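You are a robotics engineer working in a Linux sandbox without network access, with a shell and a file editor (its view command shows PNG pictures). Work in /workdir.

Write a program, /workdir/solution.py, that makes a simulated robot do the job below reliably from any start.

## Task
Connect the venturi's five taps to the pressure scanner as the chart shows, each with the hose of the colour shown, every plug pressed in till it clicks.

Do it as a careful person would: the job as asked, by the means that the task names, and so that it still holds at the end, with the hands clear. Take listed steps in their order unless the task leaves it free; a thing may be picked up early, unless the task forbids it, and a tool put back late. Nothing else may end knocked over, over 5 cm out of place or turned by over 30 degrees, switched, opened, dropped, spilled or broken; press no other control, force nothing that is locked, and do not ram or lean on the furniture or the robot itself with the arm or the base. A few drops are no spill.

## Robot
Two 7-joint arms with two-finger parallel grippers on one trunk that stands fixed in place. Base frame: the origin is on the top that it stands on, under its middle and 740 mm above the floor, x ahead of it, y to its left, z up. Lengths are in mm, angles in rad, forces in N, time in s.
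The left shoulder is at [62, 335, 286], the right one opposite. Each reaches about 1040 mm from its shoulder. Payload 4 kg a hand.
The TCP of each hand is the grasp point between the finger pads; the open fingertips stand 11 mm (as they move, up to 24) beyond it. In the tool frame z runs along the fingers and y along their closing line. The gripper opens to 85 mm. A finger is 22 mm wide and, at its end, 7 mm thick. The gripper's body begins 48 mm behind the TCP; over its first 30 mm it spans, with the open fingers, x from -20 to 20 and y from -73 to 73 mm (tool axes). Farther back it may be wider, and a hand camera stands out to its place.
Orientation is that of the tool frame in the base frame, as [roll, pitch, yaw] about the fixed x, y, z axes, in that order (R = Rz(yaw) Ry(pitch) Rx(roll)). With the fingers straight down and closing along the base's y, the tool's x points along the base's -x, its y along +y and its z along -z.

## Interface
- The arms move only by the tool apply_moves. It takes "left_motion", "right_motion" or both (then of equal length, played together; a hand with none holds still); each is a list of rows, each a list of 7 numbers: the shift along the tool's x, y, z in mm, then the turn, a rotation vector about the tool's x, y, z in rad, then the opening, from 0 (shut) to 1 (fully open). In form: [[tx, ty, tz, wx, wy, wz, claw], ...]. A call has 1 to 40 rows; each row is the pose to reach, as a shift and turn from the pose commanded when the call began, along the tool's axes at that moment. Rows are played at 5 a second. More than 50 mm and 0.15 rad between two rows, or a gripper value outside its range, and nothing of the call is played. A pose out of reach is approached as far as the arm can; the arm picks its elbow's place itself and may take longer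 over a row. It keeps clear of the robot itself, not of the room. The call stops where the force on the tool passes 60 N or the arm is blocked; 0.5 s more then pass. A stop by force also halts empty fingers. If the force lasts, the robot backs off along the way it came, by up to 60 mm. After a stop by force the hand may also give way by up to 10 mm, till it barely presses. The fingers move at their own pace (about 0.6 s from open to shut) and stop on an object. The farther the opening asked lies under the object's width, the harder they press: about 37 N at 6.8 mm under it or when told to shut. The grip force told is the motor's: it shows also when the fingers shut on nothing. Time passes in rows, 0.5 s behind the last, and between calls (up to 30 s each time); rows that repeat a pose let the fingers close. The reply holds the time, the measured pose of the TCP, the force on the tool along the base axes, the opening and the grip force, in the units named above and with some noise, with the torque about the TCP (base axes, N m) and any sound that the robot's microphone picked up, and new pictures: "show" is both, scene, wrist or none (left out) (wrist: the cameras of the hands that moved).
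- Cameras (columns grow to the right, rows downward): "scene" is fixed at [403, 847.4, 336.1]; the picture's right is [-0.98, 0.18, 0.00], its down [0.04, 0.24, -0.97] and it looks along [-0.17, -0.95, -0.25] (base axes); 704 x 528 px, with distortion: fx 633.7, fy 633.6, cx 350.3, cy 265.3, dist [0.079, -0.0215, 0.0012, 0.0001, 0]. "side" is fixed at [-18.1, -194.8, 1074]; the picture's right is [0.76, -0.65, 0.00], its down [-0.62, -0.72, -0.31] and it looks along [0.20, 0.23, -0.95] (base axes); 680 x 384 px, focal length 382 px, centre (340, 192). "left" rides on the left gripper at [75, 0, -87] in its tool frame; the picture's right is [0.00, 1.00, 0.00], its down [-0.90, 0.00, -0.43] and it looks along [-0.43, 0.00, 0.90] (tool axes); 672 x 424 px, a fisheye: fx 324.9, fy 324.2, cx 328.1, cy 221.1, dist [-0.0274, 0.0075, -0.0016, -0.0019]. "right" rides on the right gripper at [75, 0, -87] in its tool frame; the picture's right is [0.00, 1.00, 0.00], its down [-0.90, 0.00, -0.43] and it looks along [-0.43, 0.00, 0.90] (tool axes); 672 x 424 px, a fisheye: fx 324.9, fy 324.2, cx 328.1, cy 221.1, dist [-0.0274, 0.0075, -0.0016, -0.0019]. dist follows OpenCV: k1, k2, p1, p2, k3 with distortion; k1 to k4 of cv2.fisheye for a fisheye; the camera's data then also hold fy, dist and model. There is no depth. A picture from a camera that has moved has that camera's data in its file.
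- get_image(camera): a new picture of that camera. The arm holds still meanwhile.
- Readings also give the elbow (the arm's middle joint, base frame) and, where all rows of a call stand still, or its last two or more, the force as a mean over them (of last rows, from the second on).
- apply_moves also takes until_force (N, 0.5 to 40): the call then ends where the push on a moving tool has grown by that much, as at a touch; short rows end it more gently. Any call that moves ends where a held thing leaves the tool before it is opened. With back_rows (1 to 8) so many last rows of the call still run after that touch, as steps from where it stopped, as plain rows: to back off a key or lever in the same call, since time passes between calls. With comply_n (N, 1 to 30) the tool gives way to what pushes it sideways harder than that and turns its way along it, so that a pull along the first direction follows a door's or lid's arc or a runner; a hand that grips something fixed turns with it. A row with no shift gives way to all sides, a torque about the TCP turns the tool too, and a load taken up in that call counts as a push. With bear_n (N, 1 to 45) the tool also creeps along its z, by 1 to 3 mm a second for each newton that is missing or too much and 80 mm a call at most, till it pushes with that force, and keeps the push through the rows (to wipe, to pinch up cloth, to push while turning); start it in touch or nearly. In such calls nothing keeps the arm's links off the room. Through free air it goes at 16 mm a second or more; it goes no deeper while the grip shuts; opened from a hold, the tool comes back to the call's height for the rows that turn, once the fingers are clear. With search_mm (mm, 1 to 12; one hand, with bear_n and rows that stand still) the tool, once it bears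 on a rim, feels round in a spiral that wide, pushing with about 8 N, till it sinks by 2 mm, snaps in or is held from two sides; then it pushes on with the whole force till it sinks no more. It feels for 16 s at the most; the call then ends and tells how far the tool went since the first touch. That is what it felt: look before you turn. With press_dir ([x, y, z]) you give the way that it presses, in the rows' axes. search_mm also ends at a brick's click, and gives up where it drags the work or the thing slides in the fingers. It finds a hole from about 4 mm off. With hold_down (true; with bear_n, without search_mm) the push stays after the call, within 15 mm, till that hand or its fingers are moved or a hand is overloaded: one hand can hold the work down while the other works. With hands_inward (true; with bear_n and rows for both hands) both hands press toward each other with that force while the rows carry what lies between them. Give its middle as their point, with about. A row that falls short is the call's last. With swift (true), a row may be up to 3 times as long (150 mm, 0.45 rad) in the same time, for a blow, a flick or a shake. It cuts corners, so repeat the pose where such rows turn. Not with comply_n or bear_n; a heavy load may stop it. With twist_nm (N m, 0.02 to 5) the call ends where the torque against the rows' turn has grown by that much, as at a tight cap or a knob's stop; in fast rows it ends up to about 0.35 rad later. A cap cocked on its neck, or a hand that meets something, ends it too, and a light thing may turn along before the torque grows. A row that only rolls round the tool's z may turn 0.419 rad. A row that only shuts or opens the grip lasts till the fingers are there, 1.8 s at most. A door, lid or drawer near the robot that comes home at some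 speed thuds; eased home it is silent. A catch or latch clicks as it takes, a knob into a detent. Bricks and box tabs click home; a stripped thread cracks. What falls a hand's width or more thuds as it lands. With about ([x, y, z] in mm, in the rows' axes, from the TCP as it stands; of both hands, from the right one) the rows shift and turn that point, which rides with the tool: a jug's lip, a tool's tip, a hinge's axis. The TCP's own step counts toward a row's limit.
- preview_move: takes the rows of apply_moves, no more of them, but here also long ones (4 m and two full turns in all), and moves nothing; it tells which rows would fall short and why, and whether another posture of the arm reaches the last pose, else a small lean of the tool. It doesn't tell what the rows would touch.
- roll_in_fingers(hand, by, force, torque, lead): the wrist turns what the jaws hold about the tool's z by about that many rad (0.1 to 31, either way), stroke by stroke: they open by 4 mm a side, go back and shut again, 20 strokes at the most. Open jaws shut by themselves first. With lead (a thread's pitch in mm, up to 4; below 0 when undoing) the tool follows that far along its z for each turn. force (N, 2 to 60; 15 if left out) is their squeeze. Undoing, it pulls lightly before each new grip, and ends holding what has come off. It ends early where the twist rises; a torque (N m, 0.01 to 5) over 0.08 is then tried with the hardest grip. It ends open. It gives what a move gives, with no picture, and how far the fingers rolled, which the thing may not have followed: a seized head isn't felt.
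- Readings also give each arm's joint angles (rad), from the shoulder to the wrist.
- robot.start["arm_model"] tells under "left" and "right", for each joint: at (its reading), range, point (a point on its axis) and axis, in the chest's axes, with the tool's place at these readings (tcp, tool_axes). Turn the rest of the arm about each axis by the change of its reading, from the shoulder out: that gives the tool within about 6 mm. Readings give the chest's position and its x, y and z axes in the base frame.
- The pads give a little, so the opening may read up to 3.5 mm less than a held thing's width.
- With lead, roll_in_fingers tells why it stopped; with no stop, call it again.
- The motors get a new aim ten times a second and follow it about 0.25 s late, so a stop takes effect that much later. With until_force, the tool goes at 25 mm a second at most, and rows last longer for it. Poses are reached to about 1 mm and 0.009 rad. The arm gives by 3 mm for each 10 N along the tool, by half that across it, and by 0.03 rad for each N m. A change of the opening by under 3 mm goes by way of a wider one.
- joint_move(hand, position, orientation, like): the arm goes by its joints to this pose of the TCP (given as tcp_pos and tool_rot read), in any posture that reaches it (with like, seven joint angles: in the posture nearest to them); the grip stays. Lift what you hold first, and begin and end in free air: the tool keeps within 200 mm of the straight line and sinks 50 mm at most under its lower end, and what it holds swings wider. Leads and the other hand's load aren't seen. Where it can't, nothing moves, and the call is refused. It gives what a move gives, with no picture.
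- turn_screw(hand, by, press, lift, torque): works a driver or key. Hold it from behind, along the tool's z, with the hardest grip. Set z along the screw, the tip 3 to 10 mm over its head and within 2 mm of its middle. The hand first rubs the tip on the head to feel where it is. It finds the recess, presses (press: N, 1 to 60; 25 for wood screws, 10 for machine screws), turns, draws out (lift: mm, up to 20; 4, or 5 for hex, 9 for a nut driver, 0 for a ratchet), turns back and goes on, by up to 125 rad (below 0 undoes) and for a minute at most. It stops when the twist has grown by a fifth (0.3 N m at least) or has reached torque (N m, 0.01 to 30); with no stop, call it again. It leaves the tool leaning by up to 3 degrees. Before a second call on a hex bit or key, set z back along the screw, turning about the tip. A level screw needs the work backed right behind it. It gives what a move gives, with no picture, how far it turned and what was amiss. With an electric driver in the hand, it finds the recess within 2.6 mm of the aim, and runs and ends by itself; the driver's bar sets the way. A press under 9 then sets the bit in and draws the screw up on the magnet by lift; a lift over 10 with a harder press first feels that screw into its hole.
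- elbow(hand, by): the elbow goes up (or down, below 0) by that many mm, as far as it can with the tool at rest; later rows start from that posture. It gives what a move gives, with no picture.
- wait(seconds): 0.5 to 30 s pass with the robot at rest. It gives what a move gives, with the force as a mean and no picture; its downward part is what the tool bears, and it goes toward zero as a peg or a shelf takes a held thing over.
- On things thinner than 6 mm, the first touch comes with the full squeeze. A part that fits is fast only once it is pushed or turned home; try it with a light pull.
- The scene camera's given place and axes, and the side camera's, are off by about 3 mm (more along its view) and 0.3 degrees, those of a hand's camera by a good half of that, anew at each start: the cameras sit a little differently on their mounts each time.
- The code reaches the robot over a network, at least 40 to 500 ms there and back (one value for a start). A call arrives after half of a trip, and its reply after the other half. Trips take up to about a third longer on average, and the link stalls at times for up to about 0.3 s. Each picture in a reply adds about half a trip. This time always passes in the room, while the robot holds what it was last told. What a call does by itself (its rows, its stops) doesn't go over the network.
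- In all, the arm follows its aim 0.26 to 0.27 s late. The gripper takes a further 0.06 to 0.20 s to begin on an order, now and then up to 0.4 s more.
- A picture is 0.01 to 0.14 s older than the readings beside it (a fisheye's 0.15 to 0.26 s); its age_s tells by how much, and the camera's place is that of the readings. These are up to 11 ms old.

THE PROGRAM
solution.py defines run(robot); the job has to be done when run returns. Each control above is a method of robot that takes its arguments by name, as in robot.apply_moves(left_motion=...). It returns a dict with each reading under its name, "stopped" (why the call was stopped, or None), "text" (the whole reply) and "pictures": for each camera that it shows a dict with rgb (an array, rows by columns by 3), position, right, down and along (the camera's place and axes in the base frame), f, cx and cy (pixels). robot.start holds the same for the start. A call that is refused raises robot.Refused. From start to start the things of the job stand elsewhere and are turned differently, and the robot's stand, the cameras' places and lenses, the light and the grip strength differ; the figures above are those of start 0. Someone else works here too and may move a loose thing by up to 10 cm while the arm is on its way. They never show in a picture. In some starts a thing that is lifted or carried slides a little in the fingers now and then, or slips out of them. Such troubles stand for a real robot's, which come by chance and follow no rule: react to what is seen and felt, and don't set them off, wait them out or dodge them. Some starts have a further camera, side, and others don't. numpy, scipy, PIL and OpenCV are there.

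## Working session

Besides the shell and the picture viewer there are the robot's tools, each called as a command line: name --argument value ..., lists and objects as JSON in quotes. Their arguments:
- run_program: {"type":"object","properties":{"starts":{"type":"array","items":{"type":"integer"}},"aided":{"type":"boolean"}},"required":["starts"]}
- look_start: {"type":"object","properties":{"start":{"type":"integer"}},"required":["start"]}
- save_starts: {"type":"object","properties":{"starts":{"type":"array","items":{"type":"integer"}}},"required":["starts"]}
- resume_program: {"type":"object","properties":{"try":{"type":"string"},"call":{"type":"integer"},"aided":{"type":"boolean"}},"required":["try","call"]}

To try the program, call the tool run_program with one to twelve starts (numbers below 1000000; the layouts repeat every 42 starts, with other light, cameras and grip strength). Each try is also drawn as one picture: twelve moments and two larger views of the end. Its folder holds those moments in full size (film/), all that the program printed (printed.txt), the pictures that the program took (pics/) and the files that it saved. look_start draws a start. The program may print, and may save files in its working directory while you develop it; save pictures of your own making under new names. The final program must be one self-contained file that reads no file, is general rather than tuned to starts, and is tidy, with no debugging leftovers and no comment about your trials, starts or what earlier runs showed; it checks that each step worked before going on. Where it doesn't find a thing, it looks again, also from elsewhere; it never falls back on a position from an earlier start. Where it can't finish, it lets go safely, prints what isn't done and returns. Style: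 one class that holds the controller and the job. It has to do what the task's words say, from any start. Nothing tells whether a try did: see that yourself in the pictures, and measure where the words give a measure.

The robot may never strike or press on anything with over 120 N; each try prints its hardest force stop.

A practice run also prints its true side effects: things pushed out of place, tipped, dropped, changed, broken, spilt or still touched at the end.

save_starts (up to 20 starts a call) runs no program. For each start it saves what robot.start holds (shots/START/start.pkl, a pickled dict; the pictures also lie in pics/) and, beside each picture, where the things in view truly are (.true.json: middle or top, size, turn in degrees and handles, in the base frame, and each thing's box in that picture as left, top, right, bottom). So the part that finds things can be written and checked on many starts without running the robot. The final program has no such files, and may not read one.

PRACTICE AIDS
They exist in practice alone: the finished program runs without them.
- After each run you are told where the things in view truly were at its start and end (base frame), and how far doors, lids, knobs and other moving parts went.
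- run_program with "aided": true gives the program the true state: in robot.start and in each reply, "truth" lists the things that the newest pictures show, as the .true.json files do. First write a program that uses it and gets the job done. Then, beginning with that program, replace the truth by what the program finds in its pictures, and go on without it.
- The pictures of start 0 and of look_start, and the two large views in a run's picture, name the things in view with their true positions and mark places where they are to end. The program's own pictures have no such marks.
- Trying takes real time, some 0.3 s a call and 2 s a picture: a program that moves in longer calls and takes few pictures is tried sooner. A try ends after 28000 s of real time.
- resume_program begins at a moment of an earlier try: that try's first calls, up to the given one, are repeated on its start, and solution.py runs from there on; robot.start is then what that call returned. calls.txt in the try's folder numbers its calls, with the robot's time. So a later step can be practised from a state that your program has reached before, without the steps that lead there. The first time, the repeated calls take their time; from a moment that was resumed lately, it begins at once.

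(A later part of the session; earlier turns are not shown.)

```bash
cd /workdir && ls && wc -l src/*.py
```

```text
__pycache__
base.py
dev.py
mock.py
mont.py
pics
runs
shots
show.py
solution.py
src
start0
t1.py
t2.py
t3.py
t4.py
tmp
  108 src/a_head.py
  113 src/b_kin.py
   70 src/c_cam.py
  140 src/d_rig.py
   58 src/e_grip.py
  195 src/m_ctl.py
  125 src/n_plan.py
  809 total
```

```bash
cd /workdir && cat src/a_head.py src/b_kin.py src/c_cam.py
```

```text
"""Connects the venturi's five taps to the pressure scanner as the hose chart shows."""
import itertools
from types import SimpleNamespace as Record

import cv2
import numpy as np
from scipy import ndimage
from scipy.optimize import least_squares, linear_sum_assignment
from scipy.sparse.csgraph import dijkstra
from scipy.spatial.transform import Rotation

HANDS = ("left", "right")
OTHER = {"left": "right", "right": "left"}
COLOURS = ("red", "yellow", "green", "blue", "white")
UP = np.array([0.0, 0.0, 1.0])


# ---------------------------------------------------------------- geometry

def unit(v):
    v = np.asarray(v, float)
    return v / (np.linalg.norm(v, axis=-1, keepdims=True) + 1e-12)


def length(v):
    return np.linalg.norm(v, axis=-1)


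def dot(a, b):
    return np.sum(a * b, axis=-1)


def across(v, axis):
    """The part of v that is square to a unit axis."""
    return v - axis * dot(v, axis)[..., None]


def angle(a, b):
    return np.degrees(np.arccos(np.clip(dot(unit(a), unit(b)), -1, 1)))


def heading(degrees):
    a = np.radians(degrees)
    return np.stack([np.cos(a), np.sin(a), np.zeros_like(a)], -1)


def frame(z, x):
    """Axes (as columns) with this z and an x as near as can be to the given one."""
    z = unit(z)
    x = unit(across(np.asarray(x, float), z))
    z = np.broadcast_to(z, x.shape)
    return np.stack([x, np.cross(z, x), z], -1)


def turn(vector):
    vector = np.asarray(vector, float)
    return Rotation.from_rotvec(vector.reshape(-1, 3)).as_matrix().reshape(vector.shape + (3,))


def turn_vector(axes):
    return Rotation.from_matrix(axes).as_rotvec()


def apply(axes, v):
    return (axes @ np.asarray(v, float)[..., None])[..., 0]


def inverse(axes):
    return np.swapaxes(axes, -1, -2)


def beads(a, b, radius, count):
    """Spheres (x, y, z, r) in a line."""
    return np.c_[np.linspace(a, b, count), np.full(count, radius)]


def box_distance(points, box):
    centre, axes, half = box
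    d = np.abs((points - centre) @ axes) - half
    return length(np.maximum(d, 0)) + np.minimum(d.max(-1), 0)


def sphere_gaps(a, b):
    """For each sphere of a (..., 4), the gap to the nearest of the spheres b (n, 4)."""
    p, q = a[..., :3], b[:, :3]
    square = dot(p, p)[..., None] + dot(q, q) - 2 * p @ q.T
    return (np.sqrt(np.maximum(square, 0)) - b[:, 3]).min(-1) - a[..., 3]


def shortfall(value, wanted):
    """0 where the value is as large as wanted, 1 where it is nil."""
    return np.maximum(1 - np.asarray(value) / wanted, 0) ** 2


def between(a, b, share):
    """The pose part of the way from pose a to pose b."""
    return a[0] + share * (b[0] - a[0]), a[1] @ turn(share * turn_vector(inverse(a[1]) @ b[1]))


def bearing(v):
    return np.degrees(np.arctan2(v[..., 1], v[..., 0]))


def cheapest_of_each(kinds, costs):
    """The index of the cheapest entry of each kind, the cheapest first."""
    order = np.argsort(costs)
    return order[np.sort(np.unique(kinds[order], return_index=True)[1])]


# ---------------------------------------------------------------- the robot's body

MAST = np.vstack([beads([0, 0, 10], [0, 0, 40], 57, 2), beads([60, 0, 102], [-80, 0, 108], 34, 6),
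                  beads([5, 0, 130], [-160, 0, 740], 26, 22), beads([-155, 0, 780], [-120, 0, 900], 35, 3),
                  [[-90, 0, 1020, 120]]])


def arm_from_model(model, chest, chest_axes):
    """The arm's joint axes and tool with all joints at zero, in the base frame."""
    point = np.array(model["point"]) @ chest_axes + chest
    axis = unit(np.array(model["axis"]) @ chest_axes)
    tcp = np.array(model["tcp"]) @ chest_axes + chest
    tool = (np.array(model["tool_axes"]) @ chest_axes).T
    for j, reading in enumerate(model["at"]):
        back = turn(-axis[j] * reading)
        point[j + 1:] = (point[j + 1:] - point[j]) @ back.T + point[j]
        axis[j + 1:] = axis[j + 1:] @ back.T
        tcp, tool = back @ (tcp - point[j]) + point[j], back @ tool
    limits = np.array(model["range"])
    shoulder = np.r_[point[0, :2], point[1, 2]]
    return Record(point=point, axis=axis, tcp=tcp, tool=frame(tool[:, 2], tool[:, 0]),
                  low=limits[:, 0], high=limits[:, 1], sign=np.sign(axis[:, 1] + axis[:, 2]), shoulder=shoulder,
                  cross=np.cross(np.eye(3), axis[:, None]), links=np.diff([*point[1::2, 2], tcp[2]]),
                  column=np.vstack([beads(shoulder * [1, 1, 0], shoulder, 50, 9), [*shoulder, 62]]))


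def forward(arm, q):
    """Tool place, tool axes, joint points and joint axes for postures q (n, 7)."""
    axes = np.broadcast_to(np.eye(3), (len(q), 3, 3))
    place = np.broadcast_to(arm.point[0], (len(q), 3))
    ahead = np.diff(np.vstack([arm.point, arm.tcp]), axis=0)
    points, directions = [], []
    for j, k in enumerate(arm.cross):
        points.append(place)
        directions.append(axes @ arm.axis[j])
        a = q[:, j, None, None]
        axes = axes @ (np.eye(3) + np.sin(a) * k + (1 - np.cos(a)) * (k @ k))
        place = place + axes @ ahead[j]
    return place, axes @ arm.tool, np.stack(points, 1), np.stack(directions, 1)


def follow(arm, q, place, axes, rounds=2):
    """The postures next to q that bring the tool to nearby poses, and by how much (mm) they miss."""
    for k in range(rounds + 1):
        p, r, points, directions = forward(arm, q)
        twist = np.cross(inverse(r), inverse(np.broadcast_to(axes, r.shape))).sum(1) / 2
        error = np.concatenate([(place - p) / 300, twist], 1)
        if k == rounds:
            return q, 300 * length(error)
        jacobian = np.concatenate([np.cross(directions, p[:, None] - points) / 300, directions], 2)
        step = jacobian @ np.linalg.solve(inverse(jacobian) @ jacobian + 1e-4 * np.eye(6), error[..., None])
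        q = q + np.clip(step[..., 0], -0.5, 0.5)


def postures(arm, place, axes, swivels=(-50, -25, 0, 25, 50)):
    """Elbow-up postures for tool poses (n, 3), (n, 3, 3): the postures and the pose that each belongs to."""
    def zyz(r, side):
        return np.stack([np.arctan2(side * r[:, 1, 2], side * r[:, 0, 2]), side * np.arccos(np.clip(r[:, 2, 2], -1, 1)),
                         np.arctan2(side * r[:, 2, 1], -side * r[:, 2, 0])], 1)

    upper, lower, hand = arm.links
    reach = place - hand * axes[:, :, 2] - arm.shoulder
    bend = np.arccos(np.clip((dot(reach, reach) - upper ** 2 - lower ** 2) / (2 * upper * lower), -1, 1))
    owner = np.repeat(np.flatnonzero((bend > 0.3) & (bend < arm.high[3])), len(swivels))
    if not len(owner):
        return np.zeros((0, 7)), owner
    line, bend = unit(reach[owner]), bend[owner, None]
    elbow = apply(turn(line * np.radians(np.resize(swivels, len(owner)))[:, None]), UP)
    y = np.array([0.0, 1.0, 0.0])
    shoulder = frame(line, -elbow) @ turn(-y * np.arctan2(lower * np.sin(bend), upper + lower * np.cos(bend)))
    wrist = inverse(shoulder @ turn(y * bend)) @ axes[owner] @ arm.tool.T
    q = np.vstack([np.c_[zyz(shoulder, a), bend, zyz(wrist, b)] for a in (1, -1) for b in (1, -1)]) * arm.sign
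    owner = np.tile(owner, 4)
    q, miss = follow(arm, q, place[owner], axes[owner])
    good = (miss < 2) & (joint_room(arm, q) > 0.03)
    return q[good], owner[good]


def joint_room(arm, q):
    return np.minimum(q - arm.low, arm.high - q).min(-1)


def finger_reach(width):
    """How far the fingertips stand beyond the TCP at this opening."""
    return 24 - 13 * ((width - 10) / 75) ** 2


def hand_spheres(place, axes, width):
    """Spheres round the gripper, its camera and the wrist; the first twelve are the finger pads."""
    h, tip = width / 2, finger_reach(width)
    fourfold = [(7.5, h + 3.5, tip - 3.5, 4), (7, h + 4, tip - 14, 5), (7, h + 4, tip - 26, 5.5),
                (11, h + 8, tip - 46, 9), (5, h + 26, tip - 43, 10), (10, h / 2 + 12, -42, 11)]
    twofold = [(0, h / 2 + 44, -38, 14), (0, 57, -62, 15), (0, 46, -80, 15), (0, 18, -68, 21),
               (-50, 10, -85, 14), (-50, 10, -115, 14), (62, 28, -140, 22)]
    single = [(80, 0, -97, 22), (52, 0, -115, 16), (62, 0, -145, 25), (0, 0, -112, 40), (0, 0, -150, 41),
              (0, 0, -190, 42), (0, 0, -230, 43), (0, 0, -270, 47), (0, 0, -310, 56)]
    local = np.array([(x * i, y * j, z, r) for x, y, z, r in fourfold for i in (1, -1) for j in (1, -1)]
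                     + [(x, y * j, z, r) for x, y, z, r in twofold for j in (1, -1)] + single, float)
    centres = local[:, :3] @ inverse(axes) + place[..., None, :]
    return np.concatenate([centres, np.broadcast_to(local[:, 3:], centres.shape[:-1] + (1,))], -1)


def arm_spheres(arm, q, width):
    """Spheres round the hand, then eight round the forearm and nine round the upper arm, for postures q."""
    place, axes, points, _ = forward(arm, q)
    shoulder, elbow, wrist = points[:, 1], points[:, 3], points[:, 5]
    centres = np.concatenate([np.linspace(wrist, elbow, 9, axis=1)[:, 1:],
                              np.linspace(elbow, shoulder, 11, axis=1)[:, 1:-1]], 1)
    radii = np.array([50, 44, 42, 42, 44, 46, 54, 62, 56, 48, 46, 46, 46, 46, 48, 50, 56.0])
    links = np.concatenate([centres, np.broadcast_to(radii[:, None], centres.shape[:-1] + (1,))], -1)
    return np.concatenate([hand_spheres(place, axes, width), links], 1)


# ---------------------------------------------------------------- the hand cameras

CAMERA_PLACE = np.array([75.0, 0.0, -87.0])
AIM_AXES = frame([-0.26, 0.0, 0.966], [0.0, 1.0, 0.0])  # through the middle of what the fingers leave free


def lens(view, theta):
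    t = theta ** 2
    return 1 + t * (view.dist[0] + t * (view.dist[1] + t * (view.dist[2] + t * view.dist[3])))


def project(view, points):
    local = (points - view.place) @ view.axes
    off = length(local[..., :2]) + 1e-9
    theta = np.minimum(np.arctan2(off, local[..., 2]), 1.4)
    return local[..., :2] * (theta * lens(view, theta) / off)[..., None] * view.focal + view.centre


def rays(view, pixels):
    m = (np.asarray(pixels, float) - view.centre) / view.focal
    off = theta = length(m) + 1e-9
    for _ in range(6):
        theta = off / lens(view, theta)
    return np.concatenate([m * (np.sin(theta) / off)[..., None], np.cos(theta)[..., None]], -1) @ view.axes.T


def sample(image, pixels):
    """The image's values at pixel positions (..., 2); zero outside it."""
    flat = pixels.reshape(-1, 2).astype(np.float32)
    grid = np.pad(flat, ((0, -len(flat) % 256), (0, 0))).reshape(-1, 256, 2)
    values = cv2.remap(image, grid, None, cv2.INTER_LINEAR)
    return values.reshape((-1,) + image.shape[2:])[:len(flat)].reshape(pixels.shape[:-1] + image.shape[2:])


def level_grid(xs, ys, z):
    x, y = np.meshgrid(xs, ys, indexing="ij")
    return np.stack([x, y, np.full(x.shape, z)], -1).astype(float)


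def camera_poses(eye, target, ups):
    """Tool poses that put the camera at eye, looking at target, with the picture's top toward each of ups."""
    along = unit(np.subtract(target, eye))
    axes = frame(along, np.cross(along, ups)) @ AIM_AXES.T
    return eye - axes @ CAMERA_PLACE, axes


def remount(view, error):
    """The view with its camera shifted and turned on its mount (along its own axes) from the given pose."""
    place, axes = view.given
    return Record(**{**vars(view), "place": place + axes @ error[:3], "axes": axes @ turn(error[3:])})


def make_view(picture, hand, error, white, tools, other_arm):
    """A picture with its camera and a mask of the pixels that the robot doesn't hide."""
    given = np.array(picture["position"], float), frame(picture["along"], picture["right"])
    view = remount(Record(hand=hand, rgb=(picture["rgb"] / white).astype(np.float32), given=given, tools=tools,
                          dist=picture["dist"], focal=np.array([picture["f"], picture["fy"]]),
                          centre=np.array([picture["cx"], picture["cy"]])), error)
    mask = np.zeros(view.rgb.shape[:2], np.uint8)
    for *centre, radius in np.vstack([hand_spheres(*tools[hand])[:32], other_arm]):
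        distance = length(centre - view.place)
        if angle(centre - view.place, view.axes[:, 2]) < 75:
            size = view.focal[0] * np.arcsin(min(radius / distance, 1))
            cv2.circle(mask, project(view, np.array(centre)).astype(int).tolist(), int(size + 3), 1, -1)
    rows, columns = np.indices(mask.shape)
    inside = np.hypot(columns - view.centre[0], rows - view.centre[1]) < 1.03 * view.focal[0]
    view.open = ((mask == 0) & inside).astype(np.float32)
    return view
```

```bash
cd /workdir && cat src/d_rig.py src/e_grip.py
```

```text
# ---------------------------------------------------------------- the sockets and the chart

SOCKET_PITCH, SOCKET_ROWS, SOCKET_HEIGHT = 55.0, 120.0, 50.0
CHART_SLOPE, CHART_PITCH, CHART_ROWS = np.radians(62), 67.2, (101.0, 215.0)
HUES = {"red": (0.80, 0.17, 0.16), "yellow": (0.93, 0.76, 0.14), "green": (0.17, 0.56, 0.27),
        "blue": (0.16, 0.32, 0.72), "white": (1.0, 1.0, 1.0)}


def saturation(rgb):
    return (rgb.max(-1) - rgb.min(-1)) / (rgb.max(-1) + 15)


def ring_mean(image, inner, outer, step):
    r = np.hypot(*np.mgrid[-26:27, -26:27]) * step
    kernel = np.clip((outer - r) / step + 0.5, 0, 1) - np.clip((inner - r) / step + 0.5, 0, 1)
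    return cv2.filter2D(image, -1, (kernel / kernel.sum()).astype(np.float32))


def socket_likeness(view, grid, step):
    """How much each point of a level grid looks like a brass ring round a dark bore."""
    pixels = project(view, grid)
    rgb = sample(view.rgb, pixels)
    brass = (rgb[..., :2].min(-1) - rgb[..., 2]).clip(0) / (rgb.max(-1) + 30)
    light = np.log(rgb[..., 0] + 30)
    ring = ring_mean(brass, 4.5, 7, step) - ring_mean(brass, 9, 12, step)
    bore = ring_mean(light, 3.8, 6, step) - ring_mean(light, -1, 3, step)
    seen = ring_mean(sample(view.open, pixels), -1, 11, step) > 0.99
    return np.sqrt(ring.clip(0) * bore.clip(0)) * seen


def row_points(x, y, z, yaw):
    """Five sockets, first to last, in a row that faces away from the heading yaw."""
    return np.array([x, y, z]) + np.outer(np.arange(-2, 3) * SOCKET_PITCH, heading(yaw - 90))


def find_rows(views):
    """The row of taps and the row of ports, each as x, y, z, yaw; None if they are not in view."""
    grid = level_grid(np.arange(40, 560), np.arange(-200, 560), SOCKET_HEIGHT)
    likeness = cv2.dilate(np.max([socket_likeness(v, grid, 1.0) for v in views], 0).clip(0, 0.2), np.ones((3, 3)))
    best = 0, None, None
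    for yaw in np.arange(-45, 45.1, 0.75):
        offsets = np.vstack([row_points(*heading(yaw) * s * SOCKET_ROWS / 2, yaw) for s in (-1, 1)])
        total = sum(np.roll(likeness, -np.round(o[:2]).astype(int), (0, 1)) for o in offsets)
        _, score, _, (column, row) = cv2.minMaxLoc(cv2.GaussianBlur(total, (0, 0), 1.5))
        if score > best[0]:
            best = score, grid[row, column], yaw
    score, middle, yaw = best
    if score < 1.5:
        return None
    view = views[-1]
    beside = [row_points(*middle + heading(yaw) * s * SOCKET_ROWS / 2 + heading(yaw + 90) * 20, yaw) for s in (-1, 1)]
    near, far = (np.median(sample(view.rgb, project(view, p))[:, 0]) for p in beside)
    yaw += 0 if far > near else 180
    return np.array([[*middle + heading(yaw) * s * SOCKET_ROWS / 2, yaw] for s in (-1, 1)])


def socket_pixel(view, socket):
    """Where a socket that is expected at a point shows in the picture; None if it is hidden or in glare."""
    span = np.arange(-40, 41) * 0.5
    likeness = socket_likeness(view, level_grid(socket[0] + span, socket[1] + span, socket[2]), 0.5)[26:55, 26:55]
    if likeness.max() < 0.12:
        return None
    offset = (np.array(ndimage.center_of_mass((likeness - 0.7 * likeness.max()).clip(0))) - 14) * 0.5
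    return project(view, socket + [*offset, 0])


def adjust_rows(views, rows):
    """Fits both rows and the cameras' mounts to the pictures: rows, mount errors, and how often each socket agreed."""
    def sockets(x):
        return np.vstack([row_points(*x[:4]), row_points(*x[4:8])])

    def misses(x):
        moved = [remount(v, x[8:].reshape(2, 6)[HANDS.index(v.hand)]) for v in views]
        return np.array([project(moved[i], sockets(x)[k]) - pixel for i, k, pixel in sightings])

    first = np.r_[rows.ravel(), np.zeros(12)]
    spread = np.r_[[50, 50, 0.6, 10] * 2, [1.5, 1.5, 2.5, 0.003, 0.003, 0.003] * 2]
    sightings = [(i, k, socket_pixel(v, s)) for i, v in enumerate(views) for k, s in enumerate(sockets(first))]
    sightings = [s for s in sightings if s[2] is not None]
    x = least_squares(lambda x: np.r_[misses(x).ravel() / 0.4, (x - first) / spread], first,
                      loss="soft_l1", x_scale=spread).x
    agreed = np.bincount([k for (_, k, _), m in zip(sightings, misses(x)) if length(m) < 1.2], minlength=10)
    return x[:8].reshape(2, 4), dict(zip(HANDS, x[8:].reshape(2, 6))), agreed


def chart_axes(yaw):
    """The chart's axes as columns: into the board, to its left, up along it."""
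    return frame(heading(yaw) * np.cos(CHART_SLOPE) + UP * np.sin(CHART_SLOPE), heading(yaw))


def chart_box(foot, yaw, half_width=212.0):
    axes = chart_axes(yaw)
    return foot + axes @ [50, 0, 150], axes, np.array([51.0, half_width, 153.0])


def chart_dots(yaw, outward=0.0, sideways=0.0):
    """The dots of the taps, then of the ports, from the middle of the chart's lower edge."""
    return np.array([(0, (2 - i) * CHART_PITCH + sideways, row + side * outward)
                     for row, side in zip(CHART_ROWS, (-1, 1)) for i in range(5)]) @ chart_axes(yaw).T


def name_colours(samples):
    """Shares the five colours out among five samples; None unless each is clearly its own."""
    apart = angle(samples[:, None], np.array([HUES[c] for c in COLOURS]))
    names = linear_sum_assignment(apart)[1]
    if (names != apart.argmin(1)).any() or apart.min(1).max() > 16 or samples.max(1).min() < 0.3 * samples.max():
        return None
    return [COLOURS[i] for i in names]


def read_chart(view):
    """The chart's foot, its heading and {colour: (tap, port)}; None if it can't be read in this picture."""
    ink = cv2.GaussianBlur(saturation(view.rgb).clip(0, 0.6) * view.open, (0, 0), 2)

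    def best_of(xs, ys, yaws):
        feet = level_grid(xs, ys, 0).reshape(-1, 1, 3)
        found = []
        for yaw in yaws:
            on, *off = (sample(ink, project(view, feet + chart_dots(yaw, *o))) for o in ((0, 0), (9, 12), (9, -12)))
            score = (on - np.maximum(*off)).sum(1)
            found.append((score.max(), *feet[score.argmax(), 0, :2], yaw))
        return max(found)[1:]

    x, y, yaw = best_of(np.arange(300, 620, 4), np.arange(-60, 460, 5), np.arange(-30, 31, 3.0))
    x, y, yaw = best_of(x + np.arange(-6, 7), y + np.arange(-6, 7), yaw + np.arange(-3, 3.1, 0.5))
    foot = np.array([x, y, 0])
    pixels = project(view, foot + chart_dots(yaw))
    taps, ports = map(name_colours, sample(cv2.GaussianBlur(view.rgb, (0, 0), 1.2), pixels).reshape(2, 5, 3))
    if taps is None or ports is None or sample(view.open, pixels).min() < 1:
        return None
    return foot, yaw, {c: (taps.index(c), ports.index(c)) for c in COLOURS}


def scanner_white(views, ports):
    """A camera's colour cast, from the scanner's white top between the ports."""
    pixels = [project(v, (ports[1:] + ports[:-1]) / 2) for v in views]
    seen = np.vstack([sample(v.rgb, p)[sample(v.open, p) == 1] for v, p in zip(views, pixels)])
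    return np.median(seen / seen.mean(1, keepdims=True), 0)


# ---------------------------------------------------------------- plugs and grips
# A plug is a Record with the centre of its coloured body and its axis, which points to its tip.
# A grip is the same, in the tool's frame.

BODY_HALF, BODY_RADIUS, STEM_END, FERRULE_END, STEM_RADIUS = 13.0, 8.0, 25.0, 21.0, 3.2
PICK_SLANT, AIR_SLANT = 42.0, 36.0
CARRY_HEIGHT = 180.0


def into_tool(plug, pose):
    return Record(centre=(plug.centre - pose[0]) @ pose[1], axis=plug.axis @ pose[1])


def out_of_tool(grip, pose):
    return Record(centre=pose[0] + pose[1] @ grip.centre, axis=pose[1] @ grip.axis)


def planned_grip(slant, lying):
    """The grip with the fingers at this angle to the plug, on the body's rear; a lying plug is held at their corner."""
    s, c = np.sin(np.radians(slant)), np.cos(np.radians(slant))
    axis, under = np.array([s, 0, c]), np.sign(s) * np.array([-c, 0, s])
    corners = np.array([[11.0, 0, 24], [-11.0, 0, 24]])
    along = (corners @ axis).max() + 6 - BODY_HALF if abs(slant) < 55 else (corners @ axis).mean()
    depth = (corners @ under).max() + 1 - BODY_RADIUS if lying else (corners @ under).min() + 2
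    return Record(centre=along * axis + depth * under, axis=axis)


def grip_is_good(grip):
    """Whether a plug that is held like this can be pressed home without the fingers landing first."""
    proud = grip.centre @ grip.axis + BODY_HALF - np.array([11, 0, 24]) @ grip.axis
    line = grip.centre + np.outer(np.arange(-12.5, 13), grip.axis)
    held = ((np.abs(line[:, 0]) < 11) & (line[:, 2] < 24)).sum()
    return 24 < np.degrees(np.arctan2(grip.axis[0], grip.axis[2])) < 52 and proud > 1.5 and held > 5


def holding_pose(centre, axis, lean, grip):
    """The tool pose that holds a plug there with this grip, the wrist leaning out of the plug's axis toward lean."""
    axes = frame(axis, lean) @ frame(grip.axis, -UP).T
    return centre - axes @ grip.centre, axes


def plug_spheres(plug):
    return np.array([[*plug.centre + s * plug.axis, r] for s, r in ((21, 4), (7, 9), (0, 9), (-7, 9), (-18, 4))])


def arch_spheres(tap, port):
    """Spheres along the arch that a connected hose makes."""
    t = np.linspace(0, np.pi, 15)[:, None]
    rise = 0.45 * np.sqrt(max(220 ** 2 - length(port - tap) ** 2, 0))
    return np.c_[(tap + port + (tap - port) * np.cos(t)) / 2 + (36 + rise * np.sin(t)) * UP, np.full(15, 4.0)]


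def standoff(pose):
    """Where a hand waits before it takes a hanging plug."""
    place, axes = pose
    return place + 55 * unit(axes[..., 0] * [1, 1, 0]) + 25 * UP, axes
```

```bash
cd /workdir && cat src/m_ctl.py src/n_plan.py; cat tmp/survey_tail.py
```

```text
# ---------------------------------------------------------------- the controller and the job

TRAVEL_FLOOR = 160.0


class HoseJob:
    def __init__(self, robot):
        self.robot = robot
        self.reading = robot.start
        chest, chest_axes = np.array(robot.start["chest position"]), np.array(robot.start["chest axes"])
        self.arms = {h: arm_from_model(robot.start["arm_model"][h], chest, chest_axes) for h in HANDS}
        self.claw = {h: 1.0 for h in HANDS}
        self.mount_error = {h: np.zeros(6) for h in HANDS}
        self.held = {h: None for h in HANDS}
        self.sounds = []
        self.random = np.random.default_rng(0)
        self.boxes = [chart_box(np.array([380.0, 200.0, 0.0]), 0.0, 400)]
        self.white = {h: np.ones(3) for h in HANDS}
        self.aim = {h: self.pose(h) for h in HANDS}
        self.sockets = {}
        self.done = []

    # ------------------------------------------------ readings

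    def call(self, name, **arguments):
        self.reading = getattr(self.robot, name)(**arguments)
        self.listen(self.reading)
        return self.reading["stopped"]

    def listen(self, reply):
        self.sounds += [line for line in reply["text"].splitlines() if line.startswith("heard")]

    def heard(self, sound, since):
        return any(sound in line for line in self.sounds[since:])

    def pose(self, hand):
        return (np.array(self.reading[hand + "_tcp_pos"], float),
                Rotation.from_euler("xyz", self.reading[hand + "_tool_rot"]).as_matrix())

    def joints(self, hand):
        return np.array([self.reading[hand + "_joint angles"]], float)

    def width(self, hand):
        return float(np.clip(self.reading[hand + "_grip_width"], 0, 85))

    def look(self, hand):
        """A new picture of a hand's camera, with the camera's pose corrected for its mount."""
        reply = self.robot.get_image(camera=hand)
        self.listen(reply)
        return make_view(reply["pictures"][hand], hand, self.mount_error[hand], self.white[hand],
                         {h: (*self.pose(h), self.width(h)) for h in HANDS}, self.body(OTHER[hand]))

    # ------------------------------------------------ clearance

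    def body(self, hand):
        return np.vstack([arm_spheres(self.arms[hand], self.joints(hand), self.width(hand))[0],
                          self.arms[hand].column])

    def room_gaps(self, spheres):
        """Gaps from spheres to the bench's fixtures, the mast and the bounds of the work space."""
        centres = spheres[..., :3]
        nearest = (np.array([520.0, 760.0]) - np.abs(centres[..., :2] - [220.0, 0.0])).min(-1)
        for box in self.boxes:
            nearest = np.minimum(nearest, box_distance(centres, box))
        return np.minimum(nearest - spheres[..., 3], sphere_gaps(spheres, MAST))

    def clearance(self, hand, q, width, other=None):
        """For postures q, the least gap to the room and to the robot itself (other: the other arm's spheres)."""
        arm = self.arms[hand]
        spheres = arm_spheres(arm, q, width)
        other = self.arms[OTHER[hand]].column if other is None else other
        front, upper = spheres[:, :-20:2, None], spheres[:, None, -9:]
        own = (length(front[..., :3] - upper[..., :3]) - front[..., 3] - upper[..., 3]).min((1, 2))
        robot = np.minimum(sphere_gaps(spheres[:, :-9], arm.column).min(1), sphere_gaps(spheres, other).min(1))
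        return np.minimum(self.room_gaps(spheres[:, 12:]).min(1), np.minimum(own, robot) - 15)

    # ------------------------------------------------ motion

    def play(self, paths, **options):
        """One call of rows through lists of poses. Keeps track of the commanded poses; tells why it stopped."""
        motions = {}
        for hand, path in paths.items():
            place, axes = self.aim[hand]
            motions[hand + "_motion"] = [np.r_[(p - place) @ axes, turn_vector(axes.T @ r), self.claw[hand]].tolist()
                                         for p, r in path]
        stopped = self.call("apply_moves", **motions, **options)
        for hand, path in paths.items():
            short = "out of reach" in self.reading["text"] or length(path[-1][0] - self.pose(hand)[0]) > 10
            stopped = stopped or short and "fell short"
            self.aim[hand] = self.pose(hand) if stopped or "bear_n" in options else path[-1]
        return stopped

    def glide(self, goals, step=25.0, **options):
        """Moves one hand or both in straight lines to their goal poses; tells whether they got there."""
        count = max(max(length(p - self.aim[h][0]) / step, length(turn_vector(self.aim[h][1].T @ r)) / 0.09)
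                    for h, (p, r) in goals.items())
        shares = np.r_[np.linspace(0, 1, int(count) + 2)[1:], 1]
        paths = {h: [between(self.aim[h], goals[h], s) for s in shares] for h in goals}
        return not any(self.play({h: paths[h][i:i + 40] for h in paths}, **options) for i in range(0, len(shares), 40))

    def shift(self, hand, by, **options):
        place, axes = self.aim[hand]
        return self.glide({hand: (place + by, axes)}, **options)

    def grip(self, hand, width):
        self.claw[hand] = width / 85
        self.play({hand: [self.aim[hand]] * 3})

    def route(self, hand, goals, costs, floor):
        """A clear way through joint space to one of the goal postures: its corners and that goal's index."""
        arm, other, width = self.arms[hand], self.body(OTHER[hand]), self.width(hand)
        start = self.joints(hand)

        def slack(q):
            place, axes, points, _ = forward(arm, q)
            spheres = hand_spheres(place, axes, width)
            terms = [self.clearance(hand, q, width, other) - 20, (spheres[..., 2] - spheres[..., 3]).min(1) - floor,
                     points[:, 3, 2] - 380, (70 if self.held[hand] else 100) - angle(axes[:, :, 2], -UP)]
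            if self.held[hand]:
                hose = np.c_[place - 120 * UP, np.full(len(q), 70.0)]
                terms.append(sphere_gaps(hose, np.vstack([other, arm.column, MAST])))
            return np.stack(terms, 1)

        n = 120
        places = self.random.uniform([200, -330, floor + 60], [520, 330, max(floor + 200, 480)], (n, 3))
        tools = frame(self.random.normal(0, 0.45, (n, 3)) * [1, 1, 0] - UP, heading(self.random.uniform(0, 360, n)))
        stops = postures(arm, places + [0, 0.35 * arm.shoulder[1], 0], tools, (0,))[0]
        near = np.vstack([start, goals[np.argsort(costs)[:3]]]).repeat(25, 0)
        stops = np.vstack([stops, np.clip(near + self.random.normal(0, 0.3, near.shape), arm.low + 0.1, arm.high - 0.1)])
        nodes = np.vstack([start, goals, stops[slack(stops).min(1) > 5]])
        allowed = np.minimum(slack(nodes) - 3, 0)
        weights = length((nodes[:, None] - nodes) * [1.3, 1.3, 1, 1, 0.7, 0.7, 0.5]) + 0.4
        checked = set()
        for _ in range(600):
            far, before = dijkstra(weights, indices=0, return_predecessors=True)
            way = [1 + int(np.argmin(far[1:1 + len(goals)] + costs))]
            if not np.isfinite(far[way[0]]):
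                break
            while way[0]:
                way.insert(0, before[way[0]])
            for a, b in set(zip(way, way[1:])) - checked:
                line = np.linspace(nodes[a], nodes[b], int(weights[a, b] / 0.06))
                if (slack(line) < np.minimum(allowed[a], allowed[b])).any():
                    weights[a, b] = weights[b, a] = np.inf
                checked.add((a, b))
            if np.isfinite(weights[way[:-1], way[1:]]).all():
                return nodes[way], way[-1] - 1
        raise RuntimeError(f"no clear way for the {hand} arm")

    def travel(self, hand, goals, costs=None, floor=TRAVEL_FLOOR):
        """Takes the arm by its joints to the best of the goal postures, above the floor; gives that goal's index."""
        costs = np.zeros(len(goals)) if costs is None else np.array(costs, float)
        if not len(goals):
            raise RuntimeError(f"out of the {hand} arm's reach")
        for _ in range(4):
            best = np.argsort(costs + 0.3 * length(goals - self.joints(hand)))[:40]
            corners, chosen = self.route(hand, goals[best], costs[best], floor)
            steps = np.vstack([np.linspace(a, b, int(np.abs(b - a).max() / 0.9) + 2)[1:]
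                               for a, b in zip(corners, corners[1:])])
            try:
                for q, place, axes in zip(steps, *forward(self.arms[hand], steps)[:2]):
                    stopped = self.call("joint_move", hand=hand, position=place.tolist(), like=q.tolist(),
                                        orientation=Rotation.from_matrix(axes).as_euler("xyz").tolist())
                    self.aim[hand] = self.pose(hand) if stopped else (place, axes)
                    if stopped:
                        raise RuntimeError(f"the {hand} arm was stopped on its way")
                return best[chosen]
            except self.robot.Refused:
                costs[best[chosen]] += 5
        raise RuntimeError(f"the {hand} arm refuses to go there")

    def view_from(self, hand, eye, target, top=None):
        """Takes a picture of the target from as near to eye as the arm can, the picture's top toward a heading."""
        n = 240
        offsets = self.random.normal(0, 1, (n, 3)) * [1, 1, 0.4] * np.linspace(0, 90, n)[:, None]
        tops = self.random.uniform(0, 360, n)
        q, owner = postures(self.arms[hand], *camera_poses(eye + offsets, target, heading(tops)), (-30, 0, 30))
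        costs = length(offsets)[owner] / 25 + 4 * shortfall(joint_room(self.arms[hand], q), 0.4)
        if top is not None:
            costs += (angle(heading(tops[owner]), heading(top)) / 25) ** 2
        spheres = arm_spheres(self.arms[hand], q, self.width(hand))
        clear = ((self.clearance(hand, q, self.width(hand), self.body(OTHER[hand])) > 25)
                 & ((spheres[..., 2] - spheres[..., 3]).min(1) > TRAVEL_FLOOR))
        self.travel(hand, q[clear], costs[clear])
        self.call("wait", seconds=0.5)
        return self.look(hand)

    def park(self, hand):
        """Takes an empty hand out of the other's way, to its own side."""
        arm = self.arms[hand]
        places = np.tile([330.0, 1.55 * arm.shoulder[1], 380.0], (12, 1))
        if length(self.pose(hand)[0] - places[0]) > 20:
            q, _ = postures(arm, places, frame(-UP, heading(np.arange(0, 360, 30.0))), (0,))
            self.travel(hand, q, 4 * shortfall(joint_room(arm, q), 0.4))

    # ------------------------------------------------ planning

    def strain(self, hand, q, width):
        """The cost of postures for being near a joint's end or an obstacle; infinite where they won't do."""
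        room, gap = joint_room(self.arms[hand], q), self.clearance(hand, q, width)
        return np.where((room < 0.08) | (gap < 2), np.inf, 4 * shortfall(room, 0.45) + 4 * shortfall(gap, 25))

    def rehearse(self, hand, q, goal, steps, width=20.0):
        """Follows straight moves from postures q to goal poses: the postures (n, steps, 7) and each move's cost."""
        arm = self.arms[hand]
        start = forward(arm, q)[:2]
        trail, cost = [], np.zeros(len(q))
        for share in np.linspace(0, 1, steps + 1)[1:]:
            before = q
            q = follow(arm, q, *between(start, goal, share - 0.5 / steps), rounds=1)[0]
            q, miss = follow(arm, q, *between(start, goal, share))
            smooth = (miss < 2) & (np.abs(q - before).max(1) < 0.8)
            cost = np.maximum(cost, np.where(smooth, self.strain(hand, q, width), np.inf))
            trail.append(q)
        return np.stack(trail, 1), cost

    def crowding(self, spheres, colour):
        """The cost of hands for coming near the plugs and the arch of a connected hose."""
        plugs = np.vstack([plug_spheres(Record(centre=s + BODY_HALF * UP, axis=-UP)) for s in self.sockets[colour]])
        return (8 * shortfall(sphere_gaps(spheres, plugs).min(-1), 10)
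                + 2 * shortfall(sphere_gaps(spheres, arch_spheres(*self.sockets[colour])).min(-1), 15))

    def seatings(self, hand, socket, grip):
        """The ways in which a hand can bring a plug down into a socket."""
        leans = np.arange(0, 360, 15.0)
        place, axes = holding_pose(socket + BODY_HALF * UP, -UP, heading(leans), grip)
        q, owner = postures(self.arms[hand], place, axes, (-35, 0, 35))
        raised = place[owner] + (CARRY_HEIGHT - BODY_HALF - socket[2]) * UP, axes[owner]
        trail, cost = self.rehearse(hand, q, raised, 2)
        cost = np.maximum(cost, self.strain(hand, q, 30.0))
        good = np.isfinite(cost)
        return Record(lean=leans[owner][good], raised=trail[good, -1], cost=cost[good],
                      spheres=arm_spheres(self.arms[hand], q[good], 30.0))

    def choose_order(self):
        """The order of the hoses that leaves the hands the most room beside those already connected."""
        table = {}
        for colour, ends in self.sockets.items():
            for pair in (ends, ends[::-1]):
                ways = [self.seatings(h, s, planned_grip(PICK_SLANT, True)) for h, s in zip(HANDS, pair)]
                keep = [cheapest_of_each(w.lean, w.cost) for w in ways]
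                left, right = (w.spheres[k] for w, k in zip(ways, keep))
                if not len(left) or not len(right):
                    continue
                base = (ways[0].cost[keep[0], None] + ways[1].cost[keep[1]]
                        + 20 * shortfall([sphere_gaps(right, a).min(1) for a in left], 50))
                extra = {c: self.crowding(left, c)[:, None] + self.crowding(right, c) for c in COLOURS if c != colour}
                for before in itertools.chain(*(itertools.combinations(extra, n) for n in range(5))):
                    key = colour, frozenset(before)
                    table[key] = min(table.get(key, 1e3), (base + sum(extra[c] for c in before)).min())
        self.table = table
        return min(itertools.permutations(COLOURS),
                   key=lambda order: sum(table.get((c, frozenset(order[:i])), 1e3) ** 2 for i, c in enumerate(order)))

    def carries(self, hand, socket, grip, meeting):
        """The moves from each meeting pose to a socket, rehearsed backward; at most two for each pose."""
        ways = self.seatings(hand, socket, grip)
        cost = ways.cost + sum(self.crowding(ways.spheres, c) for c in self.done)
        best = cheapest_of_each(ways.lean + np.sign(ways.raised[:, 5]), cost)[:12]
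        way, pose = (a.ravel() for a in np.meshgrid(best, np.arange(len(meeting[0]))))
        swing = (bearing(meeting[1][pose, :, 0]) - ways.lean[way] + 180) % 360 - 180
        way, pose, swing = (a[np.abs(swing) < 110] for a in (way, pose, swing))
        trail, moving = self.rehearse(hand, ways.raised[way], (meeting[0][pose], meeting[1][pose]), 6)
        total = cost[way] + moving + (swing / 120) ** 2
        good = np.isfinite(total)
        return Record(pose=pose[good], lean=ways.lean[way][good], swing=swing[good], cost=total[good],
                      trail=np.concatenate([ways.raised[way, None], trail], 1)[good])

    def stays(self, hand, meeting):
        """Like carries, for a hand that only comes to the meeting poses."""
        q, pose = postures(self.arms[hand], *meeting, (0,))
        cost = self.strain(hand, q, 30.0)
        good = np.isfinite(cost)
        return Record(pose=pose[good], lean=np.zeros(good.sum()), swing=np.zeros(good.sum()), cost=cost[good],
                      trail=q[good, None].repeat(7, 1))

    def plan_meeting(self, colour, holder, hanging):
        """Where the free hand takes the hanging plug (given in the holder's frame) and how both go on from there."""
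        taker, grip = OTHER[holder], planned_grip(AIR_SLANT, False)
        spots = np.array([[x, y, CARRY_HEIGHT] for x, y in ((240, -110), (330, -140), (400, -90), (300, -40),
                                                            (220, 20), (340, 60), (280, 170))])
        spot, yaw = (a.ravel() for a in np.meshgrid(np.arange(len(spots)), np.arange(0, 360, 24.0)))
        upright = frame(-UP, heading(yaw))
        poses = {holder: (spots[spot] - upright @ hanging.centre, upright),
                 taker: holding_pose(spots[spot], -UP, heading(yaw), grip)}
        over_rig = sum(box_distance(p * [1, 1, 0], self.rig_box) < 40 for p in (poses[holder][0], spots[spot]))
        plans = []
        for first, second in itertools.permutations(self.sockets[colour]):
            if grip_is_good(self.held[holder]):
                a = self.carries(holder, first, self.held[holder], poses[holder])
                b = self.carries(taker, second, grip, poses[taker])
            else:
                a, b = self.stays(holder, poses[holder]), self.stays(taker, poses[taker])
            backed = standoff((poses[taker][0][b.pose], poses[taker][1][b.pose]))
            waiting, extra = self.rehearse(taker, b.trail[:, -1], backed, 2, 60.0)
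            own = [a.cost + 0.7 * over_rig[a.pose] + 0.15 * length(a.trail[:, -1] - self.joints(holder)),
                   b.cost + extra + 0.05 * length(waiting[:, -1] - self.joints(taker))]
            i, j = np.nonzero(spot[a.pose][:, None] == spot[b.pose])
            chord = (poses[taker][0][b.pose[j]] - poses[holder][0][a.pose[i]]) * [1, 1, 0]
            facing = angle(chord, heading(yaw[b.pose[j]]))
            cost = own[0][i] + own[1][j] + np.where(facing < 100, ((facing - 45) / 45) ** 2, np.inf)
            if grip_is_good(self.held[holder]):
                veer = (bearing(chord) - bearing(second - first) + 180) % 360 - 180
                cost += (veer / 90) ** 2 + ((a.swing[i] + b.swing[j] - 2 * veer) / 100) ** 2
                for way, k, toward in ((a, i, second - first), (b, j, first - second)):
                    cost += 20 * shortfall(angle(heading(way.lean[k]), toward), 100)
            for k in np.argsort(cost)[:500]:
                if not cost[k] < min([p.cost for p in plans], default=np.inf):
                    break
                mine = arm_spheres(self.arms[holder], a.trail[i[k], [0, 1, 2, 3, 4, 5, 6, 6]], 20.0)
                theirs = arm_spheres(self.arms[taker], np.vstack([b.trail[j[k]], waiting[j[k], -1]]), 40.0)
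                gap = min(sphere_gaps(m, t).min() for m, t in zip(mine, theirs))
                if gap > 20:
                    plans.append(Record(cost=cost[k] + 10 * shortfall(gap, 70), socket={holder: first, taker: second},
                                        lean={holder: a.lean[i[k]], taker: b.lean[j[k]]}, yaw=yaw[b.pose[j[k]]],
                                        start={holder: a.trail[i[k], -1:], taker: waiting[j[k], -1:]}))
        if not plans:
            raise RuntimeError("no way to bring both hands to the sockets")
        return min(plans, key=lambda p: p.cost)
HoseJob.INIT=0
def chart_box(foot,yaw,half=215):
    back=heading(yaw); up=back*np.cos(np.radians(62))+UP*np.sin(np.radians(62)); ax=frame(up,back)
    return foot+up*150+ax[:,0]*50, ax, np.array([52,half,155.])
import pickle,sys,time
def make_view(pic,hand,err,tools,body): return dict(pic=pic,hand=hand,tools=tools,body=body)
def run(robot):
    sys.stdout=open('log.txt','w',buffering=1)
    j=HoseJob(robot); V=[]
    oc=j.call
    def call(name,**kw):
        t=time.time()
        try: r=oc(name,**kw)
        except robot.Refused as e: print('REFUSED',e); raise
        if name=='joint_move': print(j.reading['clock'],round(time.time()-t,1),kw['hand'],np.round(kw['position']),np.round(kw['like'],2),np.abs(j.joints(kw['hand'])-kw['like']).max().round(2),r)
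        return r
    j.call=call
    j.glide({h:(np.r_[min(j.pose(h)[0][0],420),j.pose(h)[0][1],390],j.pose(h)[1]) for h in HANDS})
    c=np.array([t['centre'] for t in robot.start['truth'] if t['name']=='hose chart'][0])*[1,1,0]+[-265,-10,50]
    V.append(j.view_from('left',[330,170,450],[540,170,110],0))
    V.append(j.view_from('left',[290,190,430],[290,190,0]))
    V.append(j.view_from('left',c+[20,60,260],c,0))
    V.append(j.view_from('left',c+[-10,-90,260],c,180))
    j.park('left')
    V.append(j.view_from('right',c+[20,-90,260],c,0))
    V.append(j.view_from('right',c+[-60,60,260],c,180))
    V.append(j.view_from('right',[290,-170,450],[290,-170,0]))
    pickle.dump(V,open('views.pkl','wb'))
```

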